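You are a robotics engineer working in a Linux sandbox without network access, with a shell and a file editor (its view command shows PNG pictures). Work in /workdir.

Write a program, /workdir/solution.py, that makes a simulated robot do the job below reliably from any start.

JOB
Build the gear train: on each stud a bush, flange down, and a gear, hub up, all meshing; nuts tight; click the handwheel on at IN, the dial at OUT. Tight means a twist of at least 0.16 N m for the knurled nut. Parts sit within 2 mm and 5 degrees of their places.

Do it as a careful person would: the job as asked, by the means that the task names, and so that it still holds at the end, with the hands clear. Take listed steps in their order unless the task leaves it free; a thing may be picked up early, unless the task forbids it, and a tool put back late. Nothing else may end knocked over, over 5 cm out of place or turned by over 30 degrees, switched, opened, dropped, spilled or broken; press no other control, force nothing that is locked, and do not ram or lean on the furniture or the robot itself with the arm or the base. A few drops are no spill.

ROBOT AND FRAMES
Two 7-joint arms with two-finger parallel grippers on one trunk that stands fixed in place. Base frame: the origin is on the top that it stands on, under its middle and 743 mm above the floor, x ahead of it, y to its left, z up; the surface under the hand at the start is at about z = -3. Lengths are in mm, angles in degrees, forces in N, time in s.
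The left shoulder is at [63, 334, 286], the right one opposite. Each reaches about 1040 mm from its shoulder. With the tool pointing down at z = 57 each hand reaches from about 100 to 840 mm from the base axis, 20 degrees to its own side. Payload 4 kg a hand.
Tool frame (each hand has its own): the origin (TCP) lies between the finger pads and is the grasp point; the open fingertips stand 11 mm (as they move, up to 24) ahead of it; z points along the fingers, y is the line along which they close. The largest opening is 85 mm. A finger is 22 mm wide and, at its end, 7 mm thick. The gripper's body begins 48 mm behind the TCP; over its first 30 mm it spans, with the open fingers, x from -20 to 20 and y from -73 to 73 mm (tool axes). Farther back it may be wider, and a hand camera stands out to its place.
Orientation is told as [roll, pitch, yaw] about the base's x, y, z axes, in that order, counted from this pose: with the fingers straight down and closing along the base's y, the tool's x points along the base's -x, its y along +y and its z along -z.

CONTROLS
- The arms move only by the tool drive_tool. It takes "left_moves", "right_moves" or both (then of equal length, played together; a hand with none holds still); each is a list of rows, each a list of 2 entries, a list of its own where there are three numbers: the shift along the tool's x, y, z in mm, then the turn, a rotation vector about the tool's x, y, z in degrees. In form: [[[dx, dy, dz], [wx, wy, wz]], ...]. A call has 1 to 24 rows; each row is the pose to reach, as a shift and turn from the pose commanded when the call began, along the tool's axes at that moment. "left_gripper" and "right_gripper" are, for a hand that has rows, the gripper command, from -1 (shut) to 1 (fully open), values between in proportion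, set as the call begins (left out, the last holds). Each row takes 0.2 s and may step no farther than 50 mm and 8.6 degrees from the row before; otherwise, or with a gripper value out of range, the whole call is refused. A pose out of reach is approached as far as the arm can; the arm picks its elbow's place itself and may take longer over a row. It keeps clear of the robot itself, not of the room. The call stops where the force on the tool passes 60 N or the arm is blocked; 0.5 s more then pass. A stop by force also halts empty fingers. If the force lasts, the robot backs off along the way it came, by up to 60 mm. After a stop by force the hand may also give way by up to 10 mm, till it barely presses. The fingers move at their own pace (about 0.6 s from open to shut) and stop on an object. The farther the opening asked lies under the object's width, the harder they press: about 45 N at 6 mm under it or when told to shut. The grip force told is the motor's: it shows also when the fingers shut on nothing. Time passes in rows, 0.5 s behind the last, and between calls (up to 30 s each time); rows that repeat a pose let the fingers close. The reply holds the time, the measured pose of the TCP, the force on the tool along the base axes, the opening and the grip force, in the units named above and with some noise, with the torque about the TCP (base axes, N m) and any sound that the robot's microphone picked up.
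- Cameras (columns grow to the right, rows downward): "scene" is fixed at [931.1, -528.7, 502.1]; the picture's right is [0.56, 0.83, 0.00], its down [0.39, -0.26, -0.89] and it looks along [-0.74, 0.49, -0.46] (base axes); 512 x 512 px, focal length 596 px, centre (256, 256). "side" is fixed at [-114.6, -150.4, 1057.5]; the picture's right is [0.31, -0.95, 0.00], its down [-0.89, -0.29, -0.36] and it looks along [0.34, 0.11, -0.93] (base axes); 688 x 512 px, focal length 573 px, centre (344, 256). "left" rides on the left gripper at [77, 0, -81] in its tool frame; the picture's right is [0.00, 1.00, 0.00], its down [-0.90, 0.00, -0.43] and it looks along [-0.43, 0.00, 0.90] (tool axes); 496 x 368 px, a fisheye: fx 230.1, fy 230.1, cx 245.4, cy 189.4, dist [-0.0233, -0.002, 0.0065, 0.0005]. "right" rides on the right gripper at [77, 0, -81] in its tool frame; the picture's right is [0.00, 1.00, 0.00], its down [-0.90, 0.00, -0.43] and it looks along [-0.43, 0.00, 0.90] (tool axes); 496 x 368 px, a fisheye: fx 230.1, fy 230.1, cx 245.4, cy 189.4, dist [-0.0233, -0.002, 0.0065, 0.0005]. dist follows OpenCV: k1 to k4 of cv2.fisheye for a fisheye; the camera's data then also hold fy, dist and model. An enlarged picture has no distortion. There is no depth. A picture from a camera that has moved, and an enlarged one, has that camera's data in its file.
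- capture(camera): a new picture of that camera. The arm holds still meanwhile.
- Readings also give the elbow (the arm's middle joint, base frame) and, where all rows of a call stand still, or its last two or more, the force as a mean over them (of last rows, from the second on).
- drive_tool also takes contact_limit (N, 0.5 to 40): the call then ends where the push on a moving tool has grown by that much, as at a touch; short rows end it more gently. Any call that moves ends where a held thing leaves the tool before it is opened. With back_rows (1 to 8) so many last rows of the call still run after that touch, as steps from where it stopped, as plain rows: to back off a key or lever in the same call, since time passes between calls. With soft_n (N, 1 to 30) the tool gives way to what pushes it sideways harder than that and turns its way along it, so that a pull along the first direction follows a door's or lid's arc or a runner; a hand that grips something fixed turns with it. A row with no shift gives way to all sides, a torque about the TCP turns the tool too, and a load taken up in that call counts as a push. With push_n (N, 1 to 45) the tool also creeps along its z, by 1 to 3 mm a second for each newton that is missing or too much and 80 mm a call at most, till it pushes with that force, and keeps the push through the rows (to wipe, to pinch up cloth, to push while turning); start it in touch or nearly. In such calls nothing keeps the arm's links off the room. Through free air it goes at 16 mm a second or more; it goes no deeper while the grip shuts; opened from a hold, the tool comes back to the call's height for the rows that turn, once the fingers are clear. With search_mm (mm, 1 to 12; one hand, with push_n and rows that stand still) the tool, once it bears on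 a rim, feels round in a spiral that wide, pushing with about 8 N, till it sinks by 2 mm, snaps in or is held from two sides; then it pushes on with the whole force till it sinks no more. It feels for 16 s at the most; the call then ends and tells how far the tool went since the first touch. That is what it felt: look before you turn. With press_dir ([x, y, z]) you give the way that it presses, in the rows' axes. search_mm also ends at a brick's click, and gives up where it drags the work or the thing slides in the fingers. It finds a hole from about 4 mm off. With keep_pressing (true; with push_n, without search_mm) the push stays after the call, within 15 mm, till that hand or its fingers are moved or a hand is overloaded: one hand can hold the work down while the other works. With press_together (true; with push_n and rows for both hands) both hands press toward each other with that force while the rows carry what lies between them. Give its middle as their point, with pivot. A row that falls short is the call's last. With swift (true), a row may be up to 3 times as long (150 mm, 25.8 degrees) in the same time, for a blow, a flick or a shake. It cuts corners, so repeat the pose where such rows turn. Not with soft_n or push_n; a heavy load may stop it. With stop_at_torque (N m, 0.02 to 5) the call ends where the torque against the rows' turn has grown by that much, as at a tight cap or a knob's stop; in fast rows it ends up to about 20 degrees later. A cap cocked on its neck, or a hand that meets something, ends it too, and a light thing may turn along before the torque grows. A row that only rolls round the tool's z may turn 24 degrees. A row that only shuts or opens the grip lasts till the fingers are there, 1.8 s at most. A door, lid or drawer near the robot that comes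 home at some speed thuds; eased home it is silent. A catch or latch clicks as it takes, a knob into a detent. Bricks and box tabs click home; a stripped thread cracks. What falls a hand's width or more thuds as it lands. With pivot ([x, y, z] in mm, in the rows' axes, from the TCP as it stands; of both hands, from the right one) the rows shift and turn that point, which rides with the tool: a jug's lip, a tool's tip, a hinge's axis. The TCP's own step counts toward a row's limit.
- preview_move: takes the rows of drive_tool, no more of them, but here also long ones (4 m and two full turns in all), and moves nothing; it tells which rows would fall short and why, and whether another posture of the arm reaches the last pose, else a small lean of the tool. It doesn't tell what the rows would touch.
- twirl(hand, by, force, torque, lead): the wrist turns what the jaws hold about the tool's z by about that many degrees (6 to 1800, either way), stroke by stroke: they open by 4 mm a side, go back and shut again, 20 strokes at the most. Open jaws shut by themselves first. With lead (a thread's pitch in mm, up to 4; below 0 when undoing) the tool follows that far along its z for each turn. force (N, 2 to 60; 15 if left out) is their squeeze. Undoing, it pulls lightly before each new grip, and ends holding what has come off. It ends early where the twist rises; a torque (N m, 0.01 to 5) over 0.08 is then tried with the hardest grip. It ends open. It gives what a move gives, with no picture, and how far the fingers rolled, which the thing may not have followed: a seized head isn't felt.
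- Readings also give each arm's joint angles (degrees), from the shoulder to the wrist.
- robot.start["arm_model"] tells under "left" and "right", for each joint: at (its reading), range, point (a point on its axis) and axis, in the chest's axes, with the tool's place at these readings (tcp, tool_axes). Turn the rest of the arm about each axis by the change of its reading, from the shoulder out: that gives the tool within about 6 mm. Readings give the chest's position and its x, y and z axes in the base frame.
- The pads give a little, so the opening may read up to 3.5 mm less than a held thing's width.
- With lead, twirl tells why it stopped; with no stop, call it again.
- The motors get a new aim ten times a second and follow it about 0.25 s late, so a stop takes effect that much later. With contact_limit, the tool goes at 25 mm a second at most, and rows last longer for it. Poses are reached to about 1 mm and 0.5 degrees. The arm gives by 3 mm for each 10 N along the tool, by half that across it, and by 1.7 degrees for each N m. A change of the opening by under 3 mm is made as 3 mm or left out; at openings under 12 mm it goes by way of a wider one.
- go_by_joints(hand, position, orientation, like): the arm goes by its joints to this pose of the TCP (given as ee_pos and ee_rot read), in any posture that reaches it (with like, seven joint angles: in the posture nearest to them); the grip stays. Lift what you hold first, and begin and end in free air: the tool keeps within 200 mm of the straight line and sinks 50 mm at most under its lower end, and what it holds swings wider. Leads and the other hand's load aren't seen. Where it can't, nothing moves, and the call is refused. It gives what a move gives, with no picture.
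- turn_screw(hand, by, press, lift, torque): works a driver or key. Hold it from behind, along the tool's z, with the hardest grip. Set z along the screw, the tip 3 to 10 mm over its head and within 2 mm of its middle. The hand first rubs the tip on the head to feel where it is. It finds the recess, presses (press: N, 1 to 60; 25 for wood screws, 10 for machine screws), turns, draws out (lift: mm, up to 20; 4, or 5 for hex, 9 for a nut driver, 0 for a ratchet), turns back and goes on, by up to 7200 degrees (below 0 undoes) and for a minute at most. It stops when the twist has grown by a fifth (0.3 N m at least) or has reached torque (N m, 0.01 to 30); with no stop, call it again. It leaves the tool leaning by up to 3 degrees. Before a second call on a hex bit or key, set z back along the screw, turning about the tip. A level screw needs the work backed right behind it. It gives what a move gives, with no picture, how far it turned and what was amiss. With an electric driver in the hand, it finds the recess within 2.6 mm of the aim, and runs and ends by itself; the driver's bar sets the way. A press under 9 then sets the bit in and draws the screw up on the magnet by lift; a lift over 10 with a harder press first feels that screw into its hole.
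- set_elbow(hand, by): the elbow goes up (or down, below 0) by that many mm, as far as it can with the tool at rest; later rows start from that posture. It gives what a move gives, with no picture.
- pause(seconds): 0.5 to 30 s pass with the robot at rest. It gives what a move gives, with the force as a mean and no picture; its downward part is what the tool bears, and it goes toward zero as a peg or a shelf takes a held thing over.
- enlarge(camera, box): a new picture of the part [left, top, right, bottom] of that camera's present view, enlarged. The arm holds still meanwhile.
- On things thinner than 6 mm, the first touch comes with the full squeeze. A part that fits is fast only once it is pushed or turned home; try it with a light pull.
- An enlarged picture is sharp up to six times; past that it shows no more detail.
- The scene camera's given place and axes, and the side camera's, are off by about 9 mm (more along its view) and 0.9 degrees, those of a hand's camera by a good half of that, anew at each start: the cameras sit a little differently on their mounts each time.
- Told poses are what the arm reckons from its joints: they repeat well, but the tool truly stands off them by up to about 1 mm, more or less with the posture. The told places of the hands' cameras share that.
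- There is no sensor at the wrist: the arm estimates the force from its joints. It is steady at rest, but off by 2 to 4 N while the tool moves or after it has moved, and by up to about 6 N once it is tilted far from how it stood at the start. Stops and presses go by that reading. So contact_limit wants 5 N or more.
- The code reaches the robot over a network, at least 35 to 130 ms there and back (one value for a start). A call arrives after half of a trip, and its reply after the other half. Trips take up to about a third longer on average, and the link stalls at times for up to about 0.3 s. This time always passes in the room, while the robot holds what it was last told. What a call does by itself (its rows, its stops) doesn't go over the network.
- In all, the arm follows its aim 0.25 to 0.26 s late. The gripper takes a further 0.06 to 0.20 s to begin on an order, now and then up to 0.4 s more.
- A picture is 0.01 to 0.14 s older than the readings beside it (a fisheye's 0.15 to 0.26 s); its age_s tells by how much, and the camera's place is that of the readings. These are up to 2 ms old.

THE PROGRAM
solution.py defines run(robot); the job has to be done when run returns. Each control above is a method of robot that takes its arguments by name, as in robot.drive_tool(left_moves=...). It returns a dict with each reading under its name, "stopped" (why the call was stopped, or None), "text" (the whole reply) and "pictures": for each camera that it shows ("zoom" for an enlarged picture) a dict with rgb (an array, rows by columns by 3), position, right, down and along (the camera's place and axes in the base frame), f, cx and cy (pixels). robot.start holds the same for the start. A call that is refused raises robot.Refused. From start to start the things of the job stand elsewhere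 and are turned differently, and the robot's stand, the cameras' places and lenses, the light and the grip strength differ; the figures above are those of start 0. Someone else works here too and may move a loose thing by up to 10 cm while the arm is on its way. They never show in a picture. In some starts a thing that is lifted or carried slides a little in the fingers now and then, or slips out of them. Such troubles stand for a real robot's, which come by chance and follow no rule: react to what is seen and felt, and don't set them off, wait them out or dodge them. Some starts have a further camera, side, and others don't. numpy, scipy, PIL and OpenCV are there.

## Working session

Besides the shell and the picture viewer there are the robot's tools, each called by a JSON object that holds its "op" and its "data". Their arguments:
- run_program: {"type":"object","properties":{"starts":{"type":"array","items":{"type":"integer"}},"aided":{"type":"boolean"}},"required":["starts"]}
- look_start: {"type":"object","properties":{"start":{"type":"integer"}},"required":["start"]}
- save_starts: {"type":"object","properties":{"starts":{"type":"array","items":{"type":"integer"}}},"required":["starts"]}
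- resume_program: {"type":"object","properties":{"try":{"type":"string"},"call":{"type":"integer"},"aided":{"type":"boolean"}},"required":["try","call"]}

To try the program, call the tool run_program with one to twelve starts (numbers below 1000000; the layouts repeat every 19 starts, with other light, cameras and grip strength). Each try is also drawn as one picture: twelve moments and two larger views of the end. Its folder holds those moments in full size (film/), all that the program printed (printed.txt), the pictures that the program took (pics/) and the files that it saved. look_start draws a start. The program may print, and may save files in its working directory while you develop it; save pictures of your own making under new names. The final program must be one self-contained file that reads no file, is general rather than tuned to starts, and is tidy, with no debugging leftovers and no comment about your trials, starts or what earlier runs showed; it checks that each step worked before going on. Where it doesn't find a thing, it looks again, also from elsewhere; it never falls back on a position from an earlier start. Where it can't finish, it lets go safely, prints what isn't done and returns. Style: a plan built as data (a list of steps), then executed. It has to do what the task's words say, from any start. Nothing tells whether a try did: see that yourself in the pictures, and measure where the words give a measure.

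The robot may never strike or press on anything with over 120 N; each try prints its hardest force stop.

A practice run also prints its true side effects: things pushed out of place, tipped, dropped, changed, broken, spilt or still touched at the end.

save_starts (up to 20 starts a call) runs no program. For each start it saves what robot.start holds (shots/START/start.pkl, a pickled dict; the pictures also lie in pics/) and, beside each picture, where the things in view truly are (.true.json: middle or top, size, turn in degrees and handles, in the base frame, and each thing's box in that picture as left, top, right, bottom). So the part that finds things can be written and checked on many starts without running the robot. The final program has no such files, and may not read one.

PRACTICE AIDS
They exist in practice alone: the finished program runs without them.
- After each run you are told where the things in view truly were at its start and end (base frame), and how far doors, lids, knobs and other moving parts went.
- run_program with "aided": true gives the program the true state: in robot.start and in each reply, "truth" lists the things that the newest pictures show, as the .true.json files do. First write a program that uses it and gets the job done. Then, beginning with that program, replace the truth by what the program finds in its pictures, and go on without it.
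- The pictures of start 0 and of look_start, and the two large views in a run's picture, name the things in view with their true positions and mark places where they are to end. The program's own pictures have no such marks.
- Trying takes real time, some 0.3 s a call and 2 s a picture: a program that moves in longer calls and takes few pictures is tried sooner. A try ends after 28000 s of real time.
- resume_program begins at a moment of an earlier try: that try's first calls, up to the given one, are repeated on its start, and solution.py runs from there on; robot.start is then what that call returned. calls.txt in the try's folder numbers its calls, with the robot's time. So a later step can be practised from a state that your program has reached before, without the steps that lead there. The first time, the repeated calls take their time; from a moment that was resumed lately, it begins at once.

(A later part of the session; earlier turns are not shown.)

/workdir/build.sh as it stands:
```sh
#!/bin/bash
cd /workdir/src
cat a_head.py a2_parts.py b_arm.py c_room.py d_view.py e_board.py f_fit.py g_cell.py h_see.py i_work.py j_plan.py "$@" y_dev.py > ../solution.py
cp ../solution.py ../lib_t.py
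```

```bash
cd /workdir && cat src/i_work.py src/j_plan.py src/y_dev.py src/x_tumble.py
```

```text
# ---------------------------------------------------------------- taking and putting down

LEANS = -45, 71     # within these, neither the camera nor the wrist meets the bench


def righting(axis):
    """The least turn that makes an axis point up."""
    hinge = np.cross(axis, UP)
    return turn(unit(hinge) * np.degrees(np.arctan2(np.linalg.norm(hinge), axis[2])))


def lifted(cell, places):
    """The places, raised to where the arms travel."""
    return np.maximum(places, [-np.inf, -np.inf, cell.middle[2] + cell.CRUISE + 65])


def best_righting(axis):
    """The direction in the tool to turn upward when putting down a load with this axis, and the
    load's tilt then. One that would not fall on its foot goes on its head, to be gripped anew."""
    ups = tool_axes(0, np.arange(*LEANS))[:, 2]
    tilts = np.degrees(np.arccos(np.clip(ups @ axis, -1, 1)))
    best = tilts.argmin() if tilts.min() < 70 else tilts.argmax()
    return ups[best], tilts[best]


def standing_grips(part):
    """Width, fingertip places, tool axes and drawbacks of the grips on an upright part."""
    yaws, leans = combinations(np.arange(0, 360, 15), [0, 15, -15, 30, -30, 45, 60] if part.stud is None else [0])
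    axes = tool_axes(yaws, leans)
    edge = -np.clip(0.3 * leans, -6, 6)
    height = part.shape.grip_height + (11 - np.abs(edge)) * np.abs(axes[:, 2, 0])
    tips = part.foot + height[:, None] * part.axis - edge[:, None] * axes[:, :, 0]
    return part.shape.width, tips, axes, (leans != 0) + np.abs(leans) / 125


def tumbled_grips(part):
    """The same for a part on its side or on its head: the best grips let it be stood up."""
    yaws, leans = combinations(bearing(part.axis) + np.arange(0, 360, 12), [-30, -15, 0, 15, 30, 45, 60, 70])
    axes = tool_axes(yaws, leans)
    axes = axes[np.abs(part.axis @ axes)[:, 1] < 0.42]
    slender = part.shape is BUSH and part.axis[2] > -0.7
    radius, low, high = (BUSH.width / 2, BUSH.height / 2, BUSH.height) if slender else max(part.shape.tiers)
    tips = part.foot + part.axis * (low + high) / 2 + 8 * axes[:, :, 2]
    tips[:, 2] = np.maximum(tips[:, 2], part.bottom() + 2 + 11 * np.abs(axes[:, 2, 0]))
    tilts = np.array([best_righting(axis)[1] for axis in part.axis @ axes])
    drawbacks = tilts.clip(15, 120) / 30 + np.abs(axes[:, 2, 0]) / 2 + 4 * np.abs(part.axis @ axes)[:, 1]
    return 2 * radius, tips, axes, drawbacks


def grips(cell, part, hands):
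    """Ways to a part: from free air, by way of a look, to the grip."""
    width, tips, axes, drawbacks = standing_grips(part) if part.upright() else tumbled_grips(part)
    places = tips[:, None] - (fingertip(width) + np.c_[[120, 55, 25, 0]]) * axes[:, None, :, 2]
    places[:, 0] = lifted(cell, places[:, 0])
    things = cell.things_near(part.foot, [other for other in cell.parts if apart(other.foot, part.foot) < 6])
    for stud, foot in zip(STUDS, cell.hands[0].studs):
        things += Part(stud, foot).solids() if 6 < apart(foot, part.foot) < 200 else []
    ways = []
    for hand, play in itertools.product(cell.hands, (20, 7)):
        if play == 20 or not any(way.hand is hand for way in ways):
            costs = 250 / (1 + cell.attempt) * (drawbacks + (hand not in hands) + (play < 20))
            ways += cell.ways(hand, places, axes, costs + cell.whim(len(costs)), min(width + play, 85), things)
    return ways


def sight(cell, hand, part):
    """Looks at a part again and tells how far it is from where it was thought to be."""
    shape = part.shape
    view = hand.close_up(part.foot + 0.6 * shape.height * part.axis, shape.radius + 22)
    if part.stud is not None:
        seen, (foot, score) = shape, match_along(view, shape, hand.studs[part.stud], UP, shape.home - 3, 42)
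        note("on stud", shape.name, foot - hand.studs[part.stud], score, true_at(foot)); keep("done", view, foot=foot, name=shape.name, stud=hand.studs[part.stud])
    elif part.upright():
        seen, foot, score, _ = recognise(view, part.foot, 14)
    else:
        seen, (foot, score) = shape, (part.foot, 1)
        keep("tumbled", view, foot=part.foot, axis=part.axis, name=shape.name)
    if score < 0.36 or seen is not shape:
        cell.parts.remove(part)
        cell.last_seen = part.foot
        raise Trouble(f"the {shape.name} is not where it was")
    shift, part.foot, part.mark = foot - part.foot, foot, find_mark(view, shape, foot)
    return shift


def grasp(cell, part, hands):
    """Grips a part; if that can be, with one of these hands and from straight above."""
    shape = part.shape
    way = cell.enter(grips(cell, part, hands), f"the {shape.name}")
    hand = way.hand
    note("take", shape.name, hand.name, part.foot, "lean", np.degrees(np.arcsin(way.axes[0, 2, 0])), way.cost)
    hand.glide(way.places[1], way.axes[1], opening=max(way.opening, shape.width + 20))
    hand.way_out = [way.places[0]]
    places = way.places + sight(cell, hand, part)
    hand.way_out.insert(0, places[1])
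    hand.glide(places[1], opening=way.opening)
    if hand.glide(places[3], step=5, contact_limit=10)["stopped"] and np.linalg.norm(hand.aim[0] - places[3]) > 3:
        hand.withdraw()
        spot_parts(cell, hand)
        raise Trouble(f"the fingers met something on their way to the {shape.name}")
    hand.grip(0)
    cell.parts.remove(part)
    good = abs(hand.width() + 1 - shape.width) < 3.5 if part.upright() else hand.width() > 0.6 * shape.width
    if good and part.upright() and part.stud is None:
        view = hand.close_up(part.foot + 14 * part.axis, shape.width / 2 + 16)
        foot, score = match(view, shape, part.foot, 5, part.axis)
        part.foot, good = refine(view, shape, foot, part.axis)[0], score > 0.3
        keep("grip", view, foot=part.foot, pose=hand.pose(), name=shape.name); note("grip score", score)
    note("gripped", hand.width(), (part.foot - hand.pose()[0]) @ hand.pose()[1], "true", true_load(hand))
    if not good:
        hand.grip(way.opening)
        cell.last_seen = part.foot
        raise Trouble(f"the fingers did not get hold of the {shape.name}")
    hand.hold(part)
    hand.way_out[0] = places[1] + 20 * (1 + way.axes[0, 2, 2]) * UP
    return hand


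def well_held(hand):
    """Measures how far the held part has slid, and tells whether the grip is still good."""
    part = hand.held()
    shape = part.shape
    view = hand.close_up(part.foot + 12 * part.axis, shape.width / 2 + 18)
    before = hand.held().foot
    part.foot, score = match_along(view, shape, before, part.axis, -12, 4)
    note("held", hand.width(), "slid", (before - part.foot) @ hand.pose()[1], score, "true", true_load(hand)); keep("load", view, foot=before, axis=part.axis, pose=hand.pose(), name=shape.name)
    if score < 0.3:
        return False
    hand.load.foot = hand.load.foot + hand.load.axis * (part.axis @ (part.foot - before))
    return fingertip(shape.width) - hand.load.foot[2] + shape.drums[0][2] > 6


def deliveries(cell, hand, load, feet, costs=0.0):
    """Ways to stand a load upright, with its foot at one of these places."""
    index, yaws = combinations(np.arange(len(feet)), np.arange(0.0, 360, 15))
    axes = turn(yaws[:, None] * UP) @ righting(POINTING_DOWN @ load.axis) @ POINTING_DOWN
    places = (feet[index] - axes @ load.foot)[:, None] + np.c_[[60, 30, 0]] * UP
    places[:, 0] = lifted(cell, places[:, 0])
    things = cell.things_near(feet, [part for part in cell.parts if apart(part.foot, feet).min() < 6])
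    costs = np.broadcast_to(costs, len(feet))[index] + cell.whim(len(yaws))
    return cell.ways(hand, places, axes, costs, load.shape.width + 12, things)


def put_aside(cell, hand):
    """Puts the held part, as upright as can be, on a free spot that both hands reach well."""
    shape, opening = hand.load.shape, hand.width() + 20
    spots = level_grid(np.r_[400, 0, cell.middle[2]], 280, 20).reshape(-1, 3)
    room = np.min([solid.distance(spots + 5 * UP) for solid in cell.things_near(spots)], 0)
    room = np.minimum(room, (BENCH_HALF - 40 - np.abs(cell.on_bench(spots)[:, :2])).min(1))
    costs = (np.max([np.abs(apart(spots, each.arm.shoulder) - 500) for each in cell.hands], 0)
             + 8 * (shape.radius + 50 - room).clip(0) + 5 * (220 - apart(spots, UP)).clip(0))
    best = np.argsort(costs + cell.whim(len(costs)))[:16]
    up, tilt = best_righting(hand.load.axis)
    stand = Part(shape, hand.load.foot - up * shape.depth(up @ hand.load.axis), up)
    way = cell.enter(deliveries(cell, hand, stand, spots[best], costs[best]), f"put the {shape.name} down")
    hand.way_out = [way.places[0]]
    hand.glide(way.places[2] + 55 * UP, way.axes[2])
    hand.glide(way.places[2] - 2 * UP, step=2.5, contact_limit=7)
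    note("put aside", tilt, hand.held().foot, hand.held().bottom() - cell.middle[2], true_load(hand))
    if hand.held().bottom() > cell.middle[2] + 0.6 * shape.height:
        raise Trouble(f"something is in the way under the {shape.name}")
    part, hand.load = hand.held(), None
    hand.grip(opening)
    if tilt < 20:
        cell.parts.append(Part(shape, np.r_[part.foot[:2], cell.middle[2]]))
    else:
        cell.last_seen = part.foot
    hand.way_out.insert(0, hand.aim[0] - 45 * hand.aim[1][:, 2])
    hand.withdraw()


def loose_part(cell, shape):
    """The loose part of this shape that is nearest to the board; it is looked for if need be."""
    def known():
        return [part for part in cell.parts if part.shape is shape and part.stud is None]

    if cell.last_seen is not None:
        survey(cell, cell.last_seen, 120, 300, 3)
        cell.last_seen = None
    if not known():
        survey(cell, height=350)
    if not known():
        raise Trouble(f"no {shape.name} is to be seen")
    return min(known(), key=lambda part: apart(part.foot, cell.middle))


def fetch(cell, shape, stud):
    """Brings a part of this shape over a stud, held from straight above; returns the hand."""
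    def to_stud(hand, load):
        return deliveries(cell, hand, load, hand.studs[[stud]] + shape.home * UP)

    model = Part(shape, (fingertip(shape.width) + shape.grip_height) * UP, -UP)
    able = [hand for hand in cell.hands if to_stud(hand, model)]
    for _ in range(4):
        hand = next((hand for hand in cell.hands if hand.load), None)
        if not hand:
            hand = grasp(cell, loose_part(cell, shape), able)
            hand.withdraw()
            if hand in able and hand.load.axis[2] < -0.99:
                hand.way_out = [cell.enter(to_stud(hand, hand.load), f"stud {stud + 1}").places[0]]
                lower(hand, stud, STUDS[stud].height + 14)
                if well_held(hand):
                    return hand
                hand.withdraw()
        put_aside(cell, hand)
    raise Trouble(f"no good grip on the {shape.name}")


# ---------------------------------------------------------------- fitting

def lower(hand, stud, level, offset=0.0, **manner):
    """Moves the held part, upright, to a level on a stud's axis."""
    axes = righting(hand.aim[1] @ hand.load.axis) @ hand.aim[1]
    hand.glide(hand.studs[stud] + offset + level * UP - axes @ hand.load.foot, axes, **manner)
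    note("lower", level, (hand.held().foot - hand.studs[stud]) @ axes * [1, 1, -1], hand.reading("contact_force") @ axes) if "contact_limit" in manner else None


def let_go(cell, hand, stud):
    """Opens the fingers and notes that the part is on its stud."""
    part, hand.load = replace(hand.held(), axis=UP, stud=stud), None
    cell.parts.append(part)
    hand.grip(part.shape.width + 12)
    return part


def line_up_teeth(cell, hand, stud):
    """Turns the held gear so that its teeth stand over the gaps of the gear before it."""
    before, gear = cell.fitted(cell.train[stud - 1], stud - 1), hand.held()
    line = bearing(hand.studs[stud] - hand.studs[stud - 1])
    phase = sum(part.shape.teeth * (bearing(part.mark) - line) for part in (before, gear))
    twist(hand, (180 - phase % 360) / gear.shape.teeth)


def start_on(cell, shape, stud):
    """Fetches a part and feels it over the rim that it has to pass; returns the hand."""
    hand, offset = fetch(cell, shape, stud), 0.0
    if shape.teeth and stud:
        line_up_teeth(cell, hand, stud)
    lower(hand, stud, STUDS[stud].height + 5, step=4)
    for reach in (2.5, 4, None):
        lower(hand, stud, shape.home - 2, offset, step=1.5, contact_limit=14 if shape.teeth else 10)
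        if hand.level() < shape.caught:
            return hand
        if reach:
            hand.glide(hand.aim[0], push_n=14, search_mm=reach)
            offset = (hand.held().foot - hand.studs[stud]) * [0.6, 0.6, 0]
    raise Trouble(f"the {shape.name} does not go over stud {stud + 1}")


def press(hand, travel, force=52):
    """Pushes down, harder and harder, till something snaps, the force is borne or the tool has
    gone so far. Tells whether it snapped. The push stays."""
    floor = hand.pose()[0][2] - travel
    for _ in range(30):
        lacking = force - np.linalg.norm(hand.reading("contact_force"))
        _D.setdefault("press", []).append(f"{hand.pose()[0][2] - floor - travel:.1f}:{force - lacking:.0f}")
        if lacking < 3 or hand.pose()[0][2] < floor:
            break
        reply = hand.glide(hand.aim[0] - min(0.3 * lacking, 4) * UP, step=2.1)
        if any(sound in str(reply.get("heard")) for sound in ("snap", "click")):
            note("press", *_D.pop("press"), "SNAP", hand.load and hand.level(), true_load(hand))
            return True
    note("press", *_D.pop("press"), hand.load and hand.level(), true_load(hand))
    return False


def ease_off(hand, lift=0.0):
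    hand.glide(np.r_[hand.aim[0][:2], hand.pose()[0][2] + lift])


def twist(hand, angle):
    """Turns the tool about the upright, anticlockwise as seen from above."""
    hand.glide(hand.aim[0], turn(angle * UP) @ hand.aim[1])


def seat_bush(cell, hand, stud):
    if hand.level() > BUSH.home + 1.2:
        press(hand, hand.level() - BUSH.home + 6, 30)
    return hand.level() < BUSH.home + 3


def mesh_gear(cell, hand, stud):
    """Pushes the gear home on its bush. Wringing eases the fit, and teeth that meet are lifted
    and turned past each other."""
    shape = hand.load.shape
    for force in (36, 40, 44, 48, 48, 50, 52, 52):
        press(hand, hand.level() - shape.home + 6, force)
        stuck_at = hand.level()
        for angle in (4, -8, 4):
            twist(hand, angle)
        note("wrung", stuck_at, hand.level(), true_load(hand))
        if hand.level() > stuck_at - 0.5:
            if hand.level() < shape.home + 1:
                return True
            ease_off(hand, 3)
            twist(hand, 140 / shape.teeth)
    return False


def proves_tight(hand):
    """Twists the nut on with the hardest grip, and tells whether it bears more than enough."""
    hand.settle()
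    idle, borne = hand.reading("wrist_torque")[2], [0, 0]
    hand.grip(0)
    while len(borne) < 20 and min(borne[-2:]) < NUT_TORQUE + 0.05:
        twist(hand, -0.35)
        borne.append(hand.reading("wrist_torque")[2] - idle)
    note("proof", idle, np.array(borne[2:]), true_load(hand))
    hand.grip(NUT.width + 12)
    return sorted(borne)[-2] > NUT_TORQUE - 0.05


def tighten_nut(cell, hand, stud):
    """Spins the nut down its thread till the twist rises to the torque."""
    nut, seat = let_go(cell, hand, stud), hand.studs[stud, 2] + NUT.home
    nut.foot[:2] = hand.studs[stud, :2]
    over = (fingertip(NUT.width) + NUT.grip_height) * UP
    hand.glide(nut.foot + over, step=2)
    for _ in range(5):
        reply = hand.act("twirl", hand=hand.name, by=1800, torque=NUT_TORQUE, lead=THREAD_PITCH)
        nut.foot[2] = max(nut.foot[2] - THREAD_PITCH * reply.get("fingers rolled", 0) / 360, seat)
        note("twirl", hand.pose()[0] - nut.foot, nut.foot[2] - hand.studs[0, 2], hand.joints()[6], true_load(hand))
        hand.glide(nut.foot + over, righting(-hand.aim[1][:, 2]) @ hand.aim[1])
        if reply["stopped"]:
            break
    return proves_tight(hand)


def click_on(cell, hand, stud):
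    """Pushes a wheel till it clicks; if the grip gives first, the shut fingers press on its face."""
    if press(hand, 5):
        return True
    ease_off(hand)
    wheel = let_go(cell, hand, stud)
    over = hand.studs[stud] - 2 * wheel.mark + (wheel.shape.home + WHEEL_FACE + fingertip(0)) * UP
    angle = (bearing(wheel.mark) - bearing(hand.aim[1][:, 0]) + 90) % 180 - 90 if wheel.mark.any() else 0
    hand.glide(over + 30 * UP)
    hand.glide(over + 30 * UP, turn(angle * UP) @ hand.aim[1], opening=0)
    hand.glide(over - 2 * UP, step=2, contact_limit=8)
    return press(hand, 5) or hand.pose()[0][2] < over[2] + 1.5


def fit(cell, shape, stud, drive_home):
    """Puts a part on its stud, or grips it there again, drives it home and looks at it."""
    shape = shape or cell.train[stud]
    part = cell.fitted(shape, stud)
    hand = grasp(cell, part, cell.hands) if part else start_on(cell, shape, stud)
    try:
        felt_home = drive_home(cell, hand, stud)
    finally:
        ease_off(hand)
        part = let_go(cell, hand, stud) if hand.load else cell.fitted(shape, stud)
    hand.glide(hand.aim[0] + 40 * UP)
    hand.grip(shape.width + 30)
    sight(cell, hand, part)
    hand.withdraw()
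    if not felt_home or part.foot[2] > hand.studs[stud, 2] + shape.home + 4.5:
        raise Trouble(f"the {shape.name} is not home yet")


# ---------------------------------------------------------------- the plan

@dataclass
class Step:
    what: str
    action: callable
    arguments: tuple = ()
    attempts: int = 10


PLAN = [
    Step("find the board", find_board, attempts=4),
    Step("measure the studs with the left hand", measure_studs, (0,), attempts=4),
    Step("measure the studs with the right hand", measure_studs, (1,), attempts=4),
    Step("choose a gear for each stud", choose_gears, attempts=1),
    Step("look for the parts", survey),
    *(Step(f"bush on stud {stud + 1}", fit, (BUSH, stud, seat_bush)) for stud in range(5)),
    *(Step(f"gear in mesh on stud {stud + 1}", fit, (None, stud, mesh_gear)) for stud in range(5)),
    *(Step(f"nut tight on stud {stud + 1}", fit, (NUT, stud, tighten_nut)) for stud in (1, 2, 3)),
    Step("handwheel clicked on at IN", fit, (HANDWHEEL, 0, click_on)),
    Step("dial clicked on at OUT", fit, (DIAL, 4, click_on)),
]


def carry_out(cell, step):
    """Tries a step till it has worked or its attempts are used up."""
    for cell.attempt in range(step.attempts):
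        try:
            for hand in cell.hands:
                hand.withdraw()
            checkpoint(cell, step)
            step.action(cell, *step.arguments)
            return True
        except (Trouble, cell.robot.Refused) as trouble:
            print(f"{step.what}: {trouble}")
            note("TROUBLE", step.what, trouble)
            if isinstance(trouble, Dropped):
                note("dropped at", trouble.part.foot, cell.on_bench(trouble.part.foot))
                cell.expect_below(trouble.part)
    return False


def run(robot):
    cell = Cell(robot)
    left = list(itertools.dropwhile(lambda step: carry_out(cell, step), resumed(cell, PLAN)))
    print("Not done: " + "; ".join(step.what for step in left) if left else "The gear train is built.")

# ---- development only
import pickle as _pk, time as _time
np.set_printoptions(precision=2, suppress=True, linewidth=200)
_D = dict(n=0, clock=0, truth=None, t0=_time.time())
def note(*a):
    print(f"[{_D['n']} {_D['clock']:.0f}s]", *[round(float(x), 2) if isinstance(x, (float, np.floating)) else str(x).replace('array', '') for x in a], flush=True, file=open('log.txt', 'a'))
class _Spy:
    def __init__(s, r): s.r = r; s.start = r.start; s.Refused = r.Refused; _D['truth'] = r.start.get('truth')
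    def __getattr__(s, n):
        def f(**k):
            _D['n'] += 1
            try: o = getattr(s.r, n)(**k)
            except s.Refused as e:
                note('REFUSED', n, e); raise
            _D['clock'] = o.get('clock', _D['clock']); _D['truth'] = o.get('truth') or _D['truth']
            for t in o.get('truth') or []:
                if t['tilt'] > 12 and (t['name'], tuple(t['centre'])) not in _D.setdefault('odd', []) and n in ('capture', 'enlarge'): _D['odd'].append((t['name'], tuple(t['centre']))); note('TILTED', t['name'], t['centre'], t['tilt'])
            extra = {a: b for a, b in o.items() if b is not None and not a.startswith(('left_', 'right_', 'chest', 'text', 'clock', 'truth', 'pictures', 'stopped in')) and 'joints allow' not in a}
            if n == 'preview_move': extra = 'fall short' in o['text'] and o['text'][:500]
            if extra and n not in ('enlarge', 'capture'): note('  ', n, str(extra).replace('the force on the tool changed by as much as was asked', 'TOUCH').replace("; the commanded pose now lies on the row's line, as far along as the tool got", '').replace('; the commanded pose is now the measured one', ' (M)'))
            return o
        return f
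def keep(tag, view, **k):
    v = dict(view.__dict__); v['rgb'] = cv2.imencode('.jpg', np.uint8(view.rgb), [1, 97, cv2.IMWRITE_JPEG_SAMPLING_FACTOR, cv2.IMWRITE_JPEG_SAMPLING_FACTOR_444])[1]
    _pk.dump(dict(view=v, truth=_D['truth'], **k), open(f"{tag}_{_D['n']:04d}.pkl", 'wb'))
def true_parts():
    N = {'gear bush': BUSH, 'knurled nut': NUT, 'dial': DIAL, 'handwheel': HANDWHEEL}
    N.update({g.name.replace(' gear', ' train gear'): g for g in GEARS})
    return [Part(N[t['name']], np.r_[t['centre'][:2], t['foot_top_z'][0]]) for t in _D['truth'] or [] if t['name'] in N]
def true_load(hand):
    place, axes = hand.pose()
    T = [t for t in _D['truth'] or [] if np.linalg.norm(t['centre'] - place) < 45]
    return [(t['name'][-9:], (np.r_[t['centre'][:2], t['foot_top_z'][0]] - place) @ axes, t['tilt'], t['yaw']) for t in T]
def true_at(foot): return [(t["name"][-9:], t["centre"], t["tilt"]) for t in _D["truth"] or [] if apart(t["centre"], foot) < 12]
def _part(p): return p and (KIT.index(p.shape), p.foot, p.axis, p.mark, p.stud)
def _unpart(p): return p and Part(KIT[p[0]], *p[1:])
def checkpoint(cell, step):
    note('=====', step.what)
    d = dict(step=PLAN.index(step), cell={k: v for k, v in cell.__dict__.items() if k not in ('robot', 'hands', 'parts', 'train')},
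             parts=[_part(p) for p in cell.parts], train=cell.train and [KIT.index(g) for g in cell.train],
             hands=[dict({k: v for k, v in h.__dict__.items() if k in ('mount', 'studs', 'aim')}, load=_part(h.load)) for h in cell.hands])
    _pk.dump(d, open(f"state_{_D['n']:04d}.pkl", 'wb'))
def resumed(cell, plan):
    if not _STATE: return plan
    d = _STATE
    cell.__dict__.update(d['cell']); cell.parts = [_unpart(p) for p in d['parts']]; cell.train = d['train'] and [KIT[i] for i in d['train']]
    for h, e in zip(cell.hands, d['hands']): h.__dict__.update(e); h.load = _unpart(e['load'])
    return plan[d['step']:]
_STATE = None
#STATE
_run = run
def run(robot):
    spy = _Spy(robot)
    if _STATE:
        _D['n'] = _STATE['n']; spy.start = dict(robot.start, arm_model=_STATE['arm_model'])
        spy.start['pictures'] = {c: spy.capture(camera=c)['pictures'][c] for c in ('left', 'right')}
        spy.start.update({k: v for k, v in spy.pause(seconds=.5).items() if k != 'pictures'})
    _pk.dump(spy.start['arm_model'], open('arm_model.pkl', 'wb'))
    try: _run(spy)
    finally: note('real time', _time.time() - _D['t0'])


def true_of(name, near):
    T = [t for t in _D['truth'] if t['name'] == name]
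    return min(T, key=lambda t: apart(t['centre'], near)) if T else None
NAMES = {BUSH: 'gear bush', NUT: 'knurled nut', DIAL: 'dial', HANDWHEEL: 'handwheel', **{g: g.name.replace(' gear', ' train gear') for g in GEARS}}
def tumble(cell, shape, lean, to, on_board=None):
    global standing_grips, best_righting
    keep_s, keep_b = standing_grips, best_righting
    def forced(part):
        axes = tool_axes(np.arange(0, 360, 15), lean)
        height = part.shape.grip_height + 5 * np.abs(axes[:, 2, 0])
        return part.shape.width, part.foot + height[:, None] * UP + 6 * axes[:, :, 0] + 4 * axes[:, :, 2] * [1, 1, 0], axes, np.zeros(24)
    try:
        standing_grips = forced
        hand = next((h for h in cell.hands if h.load), None)
        if not hand:
            P = [p for p in cell.parts if p.shape is shape and p.stud is None and p.upright()]
            hand = grasp(cell, min(P, key=lambda p: apart(p.foot, [450, 0])), cell.hands); hand.withdraw()
        best_righting = lambda axis: (tool_axes(0, to)[2], 99)
        if on_board is None: put_aside(cell, hand)
        else:
            up = tool_axes(0, to)[2]
            spot = cell.middle + turn(cell.yaw * UP) @ on_board
            way = cell.enter(deliveries(cell, hand, Part(shape, hand.load.middle(), up), spot[None]), 'board')
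            hand.way_out = [way.places[0]]; hand.glide(way.places[2], way.axes[2]); hand.load = None; hand.grip(85); hand.withdraw(); cell.last_seen = spot
    except Trouble as e:
        note('tumble trouble', e)
        if cell.attempt == 0 and not isinstance(e, Dropped): raise
        for h in cell.hands: h.withdraw()
        return
    finally: standing_grips, best_righting = keep_s, keep_b
    cell.robot.pause(seconds=3); hand.look()
    t = true_of(NAMES[shape], cell.last_seen); cell.last_seen = None
    note('tumbled', t)
    if not t: return
    c = np.array(t['centre']); cell.parts.append(Part(shape, c - 10 * heading(0), heading(0)))
    place = c + cell.rng.normal(0, 5, 3)
    for k, v in enumerate(walk_round(cell, place)): keep(f'round{k}', v, place=place, name=shape.name, t=true_of(NAMES[shape], c), bench=cell.middle[2])
PLAN = PLAN[:8] + PLAN[10:12] + [Step(f'tumble {a[0].name}', tumble, a, 3) for a in [
    (DIAL, 70, -45), (HANDWHEEL, 70, -45), (GEARS[4], 70, -45), (GEARS[1], 70, -45), (BUSH, 60, -30), (NUT, 60, -30),
    (BUSH, 60, -20, [10, -28, 55]), (NUT, 60, -25, [-60, -35, 60]), (GEARS[2], 60, -30, [65, -10, 95])]]
```

```bash
cd /workdir && ./build.sh && time python t_dry.py 0 7 4 2>&1 | tail -15; cat devlib.py; cat dry.py | head -80
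```

```text
layout 7 0 346 calls 34 s
layout 4 0 287 calls 29 s
import json,pickle,numpy as np,cv2
from scipy.optimize import least_squares
from base0 import *
from mont import mont
def start(s): return pickle.load(open(f'shots/{s}/start.pkl','rb'))
def truth(s,cam='scene'): return json.load(open(f'shots/{s}/pics/000_{cam}.true.json'))['things']
def adj(c,x):
    R=Rot.from_rotvec(x[3:6]).as_matrix(); c=dict(c)
    c['position']=c['position']+x[:3]
    for k in('right','down','along'): c[k]=R@c[k]
    return c
def truecam(s,cam):
    c=start(s)['pictures'][cam]; H,W=c['rgb'].shape[:2]
    T=[t for t in truth(s,cam) if t.get('box') and t['name'] not in('handwheel','calculator','pen pot') and min(t['box'])>1 and t['box'][2]<W-2 and t['box'][3]<H-2]
    P=np.array([t['centre'] for t in T]); P[:,2]-=2; U=np.array([[(t['box'][0]+t['box'][2])/2,(t['box'][1]+t['box'][3])/2] for t in T])
    r=least_squares(lambda x:np.r_[(project(adj(c,x),P)-U).ravel(),x[:3]/9,x[3:]/.015],np.zeros(6),loss='soft_l1')
    return adj(c,r.x)
def ortho(c,o,a,b,na,nb):
    A,Bq=np.meshgrid(np.arange(na),np.arange(nb))
    P=np.array(o)+A.reshape(-1,1)*np.array(a)+Bq.reshape(-1,1)*np.array(b)
    U=project(c,P).astype(np.float32).reshape(nb,na,2)
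    return cv2.remap(c['rgb'][:,:,::-1].copy(),U[...,0],U[...,1],cv2.INTER_CUBIC)
def kept(f):
    from lib_t import View
    d=pickle.load(open(f,'rb'));v=View.__new__(View);v.__dict__.update(d['view']);v.rgb=np.float32(cv2.imdecode(v.rgb,1));d['view']=v;return d
def bgr(v): return np.uint8(v.rgb[:,:,::-1]).copy()
from devlib import *
import lib_t,sys,time
from lib_t import *
lib_t.note=lambda *a:None
lib_t.keep=lambda *a,**k:None
lib_t.checkpoint=lambda *a:None
class Fake:
    class Refused(Exception): pass
    def __init__(s,k): s.start=start(k); s.n=0
    def capture(s,camera): return s.start
    def bind(s,cell): s.c=cell; s.H={h.name:h for h in cell.hands}
    def reply(s,h,q,w=None):
        (p,),(A,)=h.arm.tool(q); s.n+=1
        o={'stopped':None,h.name+'_joint angles':q,h.name+'_ee_pos':p,h.name+'_ee_rot':Rotation.from_matrix(A@POINTING_DOWN).as_euler('xyz',degrees=True)}
        if w is not None: o[h.name+'_width']=w
        return o
    def go_by_joints(s,hand,position,orientation,like): return s.reply(s.H[hand],np.array(like))
    def preview_move(s,**k): return {'text':''}
    def pause(s,seconds): return {}
    def drive_tool(s,**k):
        h=s.H['left' if 'left_moves' in k else 'right']; q=h.joints(); (p,),(A,)=h.arm.tool(q)
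        for d,w in k[h.name+'_moves']:
            (q,),ok=h.arm.follow(q,p+A@d,(A@turn(w))[None])
        g=k.get(h.name+'_gripper')
        return s.reply(h,q,None if g is None else max(23,(g+1)*42.5))
def setup(k):
    r=Fake(k); cell=Cell(r); r.bind(cell); find_board(cell)
    T={}
    for c in ('scene','side','left','right'):
        try:
            for t in truth(k,c): T[tuple(t['centre'])]=t
        except FileNotFoundError: pass
    lib_t._D['truth']=list(T.values()); cell.parts=true_parts(); cell.middle[2]=cell.parts[0].foot[2]; lib_t._D['truth']=None
    for h in cell.hands: h.studs=cell.middle+np.array([(-90,0,24),(-50,20,24),(-8,-5,24),(40,20,24),(90,0,24)])@turn(cell.yaw*UP).T
    cell.train=[GEARS[i] for i in (0,3,1,4,2)]
    return cell
real	1m8.432s
user	1m5.203s
sys	0m1.007s
```

```bash
cd /workdir && ./build.sh x_tumble.py && python -c "import solution"
```

```text
(no output)
```

{"op": "run_program", "data": {"starts": [3,7,10,18,4,8], "aided": true}}

```text
start 3: the program crashed; ended at 797 s after 587 calls; force stops 0; side effects: none; picture: runs/017_start3/film.png
truly, at the start (base frame, mm): gear bush middle [293.0, 83.0, 9.0], turned 66.0 degrees; smallest train gear middle [131.0, -393.0, 7.0], turned 123.0 degrees; gear bush middle [153.0, 400.0, 9.0], turned -34.0 degrees; large train gear middle [423.0, -300.0, 7.0], turned 73.0 degrees; gear bush middle [271.0, 302.0, 9.0], turned -34.0 degrees; small train gear middle [-40.0, 98.0, 7.0], turned 115.0 degrees; gear bush middle [370.0, -154.0, 9.0], turned 123.0 degrees; largest train gear middle [179.0, 280.0, 7.0], turned 160.0 degrees; gear bush middle [36.0, 95.0, 9.0], turned 36.0 degrees; medium train gear middle [75.0, -152.0, 7.0], turned 112.0 degrees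; knurled nut middle [308.0, 23.0, 5.0], turned 48.0 degrees; knurled nut middle [310.0, 216.0, 5.0], turned -148.0 degrees; knurled nut middle [194.0, -250.0, 5.0], turned 42.0 degrees; handwheel middle [408.0, 172.0, 18.0], turned -108.0 degrees; dial middle [483.0, -107.0, 7.0], turned -155.0 degrees; calculator middle [501.0, -469.0, 7.0], turned -97.0 degrees
truly, at the end (base frame, mm): gear bush middle [162.0, 123.0, 33.0], turned 85.0 degrees; smallest train gear middle [162.0, 123.0, 34.0], turned 36.0 degrees; gear bush middle [242.0, 408.0, 9.0], turned -37.0 degrees; large train gear middle [183.0, 84.0, 34.0], turned 147.0 degrees; gear bush middle [161.0, 41.0, 33.0], turned -34.0 degrees; small train gear middle [373.0, -104.0, 12.0], turned -111.0 degrees; gear bush middle [183.0, 83.0, 33.0], turned -41.0 degrees; largest train gear middle [427.0, 12.0, 7.0], turned -74.0 degrees; gear bush middle [359.0, 239.0, 5.0], turned -122.0 degrees; medium train gear middle [75.0, -152.0, 7.0], turned 112.0 degrees; knurled nut middle [308.0, 23.0, 5.0], turned 48.0 degrees; knurled nut middle [310.0, 216.0, 5.0], turned -148.0 degrees; knurled nut middle [194.0, -250.0, 5.0], turned 42.0 degrees; handwheel middle [409.0, 172.0, 18.0], turned -109.0 degrees; dial middle [483.0, -107.0, 7.0], turned -155.0 degrees; pen pot middle [459.0, 591.0, 46.0], turned -87.0 degrees
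bush on stud 2: the bush is not in the fingers any more
bush on stud 2: the bush is not where it was
gear in mesh on stud 1: the smallest gear is not in the fingers any more
tumble dial: no clear way to the dial
tumble handwheel: no clear way to the handwheel
tumble bush: the bush is not where it was
Traceback (most recent call last):
  File "solution.py", line 1670, in run
    try: _run(spy)
         ~~~~^^^^^
  File "solution.py", line 1567, in run
    left = list(itertools.dropwhile(lambda step: carry_out(cell, step), resumed(cell, PLAN)))
  File "solution.py", line 1567, in <lambda>
    left = list(itertools.dropwhile(lambda step: carry_out(cell, step), resumed(cell, PLAN)))
                                                 ~~~~~~~~~^^^^^^^^^^^^
  File "solution.py", line 1554, in carry_out
    step.action(cell, *step.arguments)
    ~~~~~~~~~~~^^^^^^^^^^^^^^^^^^^^^^^
  File "solution.py", line 1587, in tumble
    hand = grasp(cell, min(P, key=lambda p: apart(p.foot, [450, 0])), cell.hands); hand.withdraw()
                       ~~~^^^^^^^^^^^^^^^^^^^^^^^^^^^^^^^^^^^^^^^^^^
ValueError: min() iterable argument is empty

start 7: the program ran to its end; ended at 1051 s after 671 calls; force stops 0; side effects: none; picture: runs/017_start7/film.png
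truly, at the start (base frame, mm): gear bush middle [176.0, 353.0, 10.0], turned 139.0 degrees; smallest train gear middle [166.0, -113.0, 8.0], turned 27.0 degrees; gear bush middle [109.0, 405.0, 10.0], turned 11.0 degrees; large train gear middle [326.0, 107.0, 8.0], turned 79.0 degrees; gear bush middle [107.0, -61.0, 10.0], turned -95.0 degrees; small train gear middle [-57.0, 325.0, 8.0], turned -117.0 degrees; gear bush middle [60.0, -165.0, 10.0], turned 50.0 degrees; largest train gear middle [404.0, 524.0, 8.0], turned -128.0 degrees; gear bush middle [259.0, 71.0, 10.0], turned 37.0 degrees; medium train gear middle [264.0, -137.0, 8.0], turned 136.0 degrees; knurled nut middle [404.0, 282.0, 5.0], turned 124.0 degrees; knurled nut middle [177.0, 413.0, 5.0], turned -87.0 degrees; knurled nut middle [351.0, -58.0, 5.0], turned -19.0 degrees; handwheel middle [273.0, 326.0, 19.0], turned -55.0 degrees; dial middle [-10.0, -137.0, 7.0], turned -75.0 degrees; calculator middle [408.0, -426.0, 7.0], turned -106.0 degrees
truly, at the end (base frame, mm): 
bush on stud 1: the bush is not where it was
tumble dial: no clear way to the dial
tumble handwheel: no clear way to the handwheel
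tumble nut: something is in the way under the nut
The gear train is built.

start 10: the program ran to its end; ended at 1141 s after 679 calls; force stops 0; side effects: none; picture: runs/017_start10/film.png
truly, at the start (base frame, mm): gear bush middle [541.0, 364.0, 6.0], turned 74.0 degrees; smallest train gear middle [244.0, -157.0, 4.0], turned -9.0 degrees; gear bush middle [558.0, 118.0, 6.0], turned 56.0 degrees; large train gear middle [62.0, -179.0, 4.0], turned -88.0 degrees; gear bush middle [544.0, 302.0, 6.0], turned -119.0 degrees; small train gear middle [367.0, 417.0, 4.0], turned 176.0 degrees; gear bush middle [135.0, 95.0, 6.0], turned 48.0 degrees; largest train gear middle [634.0, 523.0, 4.0], turned 4.0 degrees; gear bush middle [495.0, 146.0, 6.0], turned 23.0 degrees; medium train gear middle [222.0, 252.0, 4.0], turned -32.0 degrees; knurled nut middle [405.0, -76.0, 2.0], turned -168.0 degrees; knurled nut middle [387.0, -122.0, 2.0], turned -10.0 degrees; knurled nut middle [204.0, 185.0, 2.0], turned 115.0 degrees; handwheel middle [621.0, 82.0, 15.0], turned 29.0 degrees; dial middle [293.0, -111.0, 4.0], turned 41.0 degrees
truly, at the end (base frame, mm): gear bush middle [217.0, 198.0, 2.0], turned 51.0 degrees; smallest train gear middle [412.0, 229.0, 31.0], turned 36.0 degrees; gear bush middle [401.0, 186.0, 30.0], turned 55.0 degrees; large train gear middle [401.0, 186.0, 31.0], turned 4.0 degrees; gear bush middle [493.0, 88.0, 2.0], turned -8.0 degrees; small train gear middle [558.0, -8.0, 9.0], turned -48.0 degrees; gear bush middle [356.0, 168.0, 30.0], turned 33.0 degrees; largest train gear middle [449.0, -16.0, 4.0], turned -6.0 degrees; gear bush middle [411.0, 229.0, 30.0], turned 39.0 degrees; medium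 train gear middle [322.0, 142.0, 28.0], turned -161.0 degrees; knurled nut middle [455.0, -134.0, 5.0], turned 45.0 degrees; knurled nut middle [300.0, 255.0, 5.0], turned 31.0 degrees; knurled nut middle [204.0, 184.0, 2.0], turned 114.0 degrees; handwheel middle [621.0, 82.0, 15.0], turned 29.0 degrees; dial middle [293.0, -111.0, 4.0], turned 41.0 degrees
tumble dial: no clear way to the dial
tumble handwheel: no clear way to the handwheel
The gear train is built.

start 18: the program ran to its end; ended at 972 s after 623 calls; force stops 0; side effects: none; picture: runs/017_start18/film.png
truly, at the start (base frame, mm): gear bush middle [405.0, 393.0, 3.0], turned -90.0 degrees; smallest train gear middle [284.0, -221.0, 1.0], turned 170.0 degrees; gear bush middle [348.0, 252.0, 3.0], turned -35.0 degrees; large train gear middle [86.0, -212.0, 1.0], turned 7.0 degrees; gear bush middle [108.0, -96.0, 3.0], turned -74.0 degrees; small train gear middle [25.0, 131.0, 1.0], turned 120.0 degrees; gear bush middle [22.0, -187.0, 3.0], turned -134.0 degrees; largest train gear middle [232.0, 321.0, 1.0], turned 173.0 degrees; gear bush middle [321.0, -29.0, 3.0], turned 102.0 degrees; medium train gear middle [446.0, -32.0, 1.0], turned -146.0 degrees; knurled nut middle [395.0, 339.0, -1.0], turned -14.0 degrees; knurled nut middle [406.0, 162.0, -1.0], turned -50.0 degrees; knurled nut middle [364.0, -236.0, -1.0], turned 156.0 degrees; handwheel middle [329.0, 366.0, 12.0], turned -12.0 degrees; dial middle [518.0, -128.0, 1.0], turned 29.0 degrees; calculator middle [510.0, -502.0, 1.0], turned -101.0 degrees
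truly, at the end (base frame, mm): 
tumble dial: no clear way to the dial
tumble handwheel: no clear way to the handwheel
tumble bush: something is in the way under the bush
tumble nut: something is in the way under the bush
The gear train is built.

start 4: the program ran to its end; ended at 1026 s after 655 calls; force stops 0; side effects: none; picture: runs/017_start4/film.png
truly, at the start (base frame, mm): gear bush middle [104.0, -71.0, 10.0], turned 124.0 degrees; smallest train gear middle [803.0, 107.0, 8.0], turned -35.0 degrees; gear bush middle [162.0, -105.0, 10.0], turned -139.0 degrees; large train gear middle [677.0, 42.0, 8.0], turned -101.0 degrees; gear bush middle [317.0, -99.0, 10.0], turned 94.0 degrees; small train gear middle [196.0, 11.0, 8.0], turned -32.0 degrees; gear bush middle [750.0, 235.0, 10.0], turned 1.0 degrees; largest train gear middle [312.0, 245.0, 8.0], turned -92.0 degrees; gear bush middle [551.0, -133.0, 10.0], turned -71.0 degrees; medium train gear middle [531.0, 215.0, 8.0], turned -29.0 degrees; knurled nut middle [441.0, 196.0, 6.0], turned 141.0 degrees; knurled nut middle [675.0, 135.0, 6.0], turned -14.0 degrees; knurled nut middle [432.0, -105.0, 6.0], turned 17.0 degrees; handwheel middle [160.0, 157.0, 19.0], turned -60.0 degrees; dial middle [663.0, 264.0, 8.0], turned -81.0 degrees
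truly, at the end (base frame, mm): gear bush middle [346.0, -104.0, 6.0], turned 102.0 degrees; smallest train gear middle [334.0, 30.0, 35.0], turned -31.0 degrees; gear bush middle [416.0, 25.0, 34.0], turned -108.0 degrees; large train gear middle [375.0, 49.0, 35.0], turned -115.0 degrees; gear bush middle [334.0, 30.0, 34.0], turned 116.0 degrees; small train gear middle [532.0, -138.0, 13.0], turned 129.0 degrees; gear bush middle [438.0, 3.0, 31.0], turned -146.0 degrees; largest train gear middle [381.0, -193.0, 8.0], turned 137.0 degrees; gear bush middle [374.0, 50.0, 34.0], turned -42.0 degrees; medium train gear middle [545.0, -95.0, 8.0], turned -138.0 degrees; knurled nut middle [405.0, -78.0, 9.0], turned -7.0 degrees; knurled nut middle [675.0, 135.0, 6.0], turned -14.0 degrees; knurled nut middle [431.0, -102.0, 9.0], turned -105.0 degrees; handwheel middle [160.0, 157.0, 19.0], turned -60.0 degrees; dial middle [663.0, 264.0, 8.0], turned -81.0 degrees
tumble dial: no clear way to the dial
tumble handwheel: no clear way to the handwheel
The gear train is built.

start 8: the program crashed; ended at 468 s after 386 calls; force stops 0; side effects: none; picture: runs/017_start8/film.png
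truly, at the start (base frame, mm): gear bush middle [1.0, 164.0, 7.0], turned 176.0 degrees; smallest train gear middle [381.0, 198.0, 6.0], turned -72.0 degrees; gear bush middle [-183.0, -57.0, 7.0], turned 67.0 degrees; large train gear middle [459.0, -216.0, 6.0], turned -90.0 degrees; gear bush middle [273.0, -108.0, 7.0], turned 48.0 degrees; small train gear middle [-63.0, 267.0, 6.0], turned 157.0 degrees; gear bush middle [524.0, 50.0, 7.0], turned -167.0 degrees; largest train gear middle [18.0, -149.0, 6.0], turned -69.0 degrees; gear bush middle [443.0, 186.0, 7.0], turned -20.0 degrees; medium train gear middle [449.0, 65.0, 6.0], turned 92.0 degrees; knurled nut middle [116.0, 212.0, 3.0], turned 82.0 degrees; knurled nut middle [409.0, -98.0, 3.0], turned 60.0 degrees; knurled nut middle [396.0, -223.0, 3.0], turned 100.0 degrees; handwheel middle [208.0, 263.0, 17.0], turned -57.0 degrees; dial middle [261.0, 169.0, 5.0], turned 17.0 degrees
truly, at the end (base frame, mm): gear bush middle [172.0, 43.0, 31.0], turned 176.0 degrees; smallest train gear middle [131.0, 25.0, 33.0], turned -141.0 degrees; gear bush middle [-183.0, -57.0, 7.0], turned 67.0 degrees; large train gear middle [172.0, 43.0, 33.0], turned -29.0 degrees; gear bush middle [131.0, 26.0, 31.0], turned 39.0 degrees; small train gear middle [-63.0, 267.0, 6.0], turned 157.0 degrees; gear bush middle [524.0, 50.0, 7.0], turned -167.0 degrees; largest train gear middle [-75.0, -140.0, 6.0], turned -68.0 degrees; gear bush middle [214.0, 17.0, 31.0], turned -65.0 degrees; medium train gear middle [449.0, 65.0, 6.0], turned 92.0 degrees; knurled nut middle [116.0, 212.0, 3.0], turned 82.0 degrees; knurled nut middle [409.0, -98.0, 3.0], turned 60.0 degrees; knurled nut middle [396.0, -223.0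, 3.0], turned 100.0 degrees; handwheel middle [208.0, 263.0, 17.0], turned -57.0 degrees; dial middle [261.0, 169.0, 5.0], turned 17.0 degrees; pen pot middle [-303.0, 371.0, 44.0], turned -3.0 degrees
tumble dial: no clear way to the dial
tumble handwheel: no clear way to the handwheel
tumble largest gear: the fingers did not get hold of the largest gear
Traceback (most recent call last):
  File "solution.py", line 1670, in run
    try: _run(spy)
         ~~~~^^^^^
  File "solution.py", line 1567, in run
    left = list(itertools.dropwhile(lambda step: carry_out(cell, step), resumed(cell, PLAN)))
  File "solution.py", line 1567, in <lambda>
    left = list(itertools.dropwhile(lambda step: carry_out(cell, step), resumed(cell, PLAN)))
                                                 ~~~~~~~~~^^^^^^^^^^^^
  File "solution.py", line 1554, in carry_out
    step.action(cell, *step.arguments)
    ~~~~~~~~~~~^^^^^^^^^^^^^^^^^^^^^^^
  File "solution.py", line 1587, in tumble
    hand = grasp(cell, min(P, key=lambda p: apart(p.foot, [450, 0])), cell.hands); hand.withdraw()
                       ~~~^^^^^^^^^^^^^^^^^^^^^^^^^^^^^^^^^^^^^^^^^^
ValueError: min() iterable argument is empty
```

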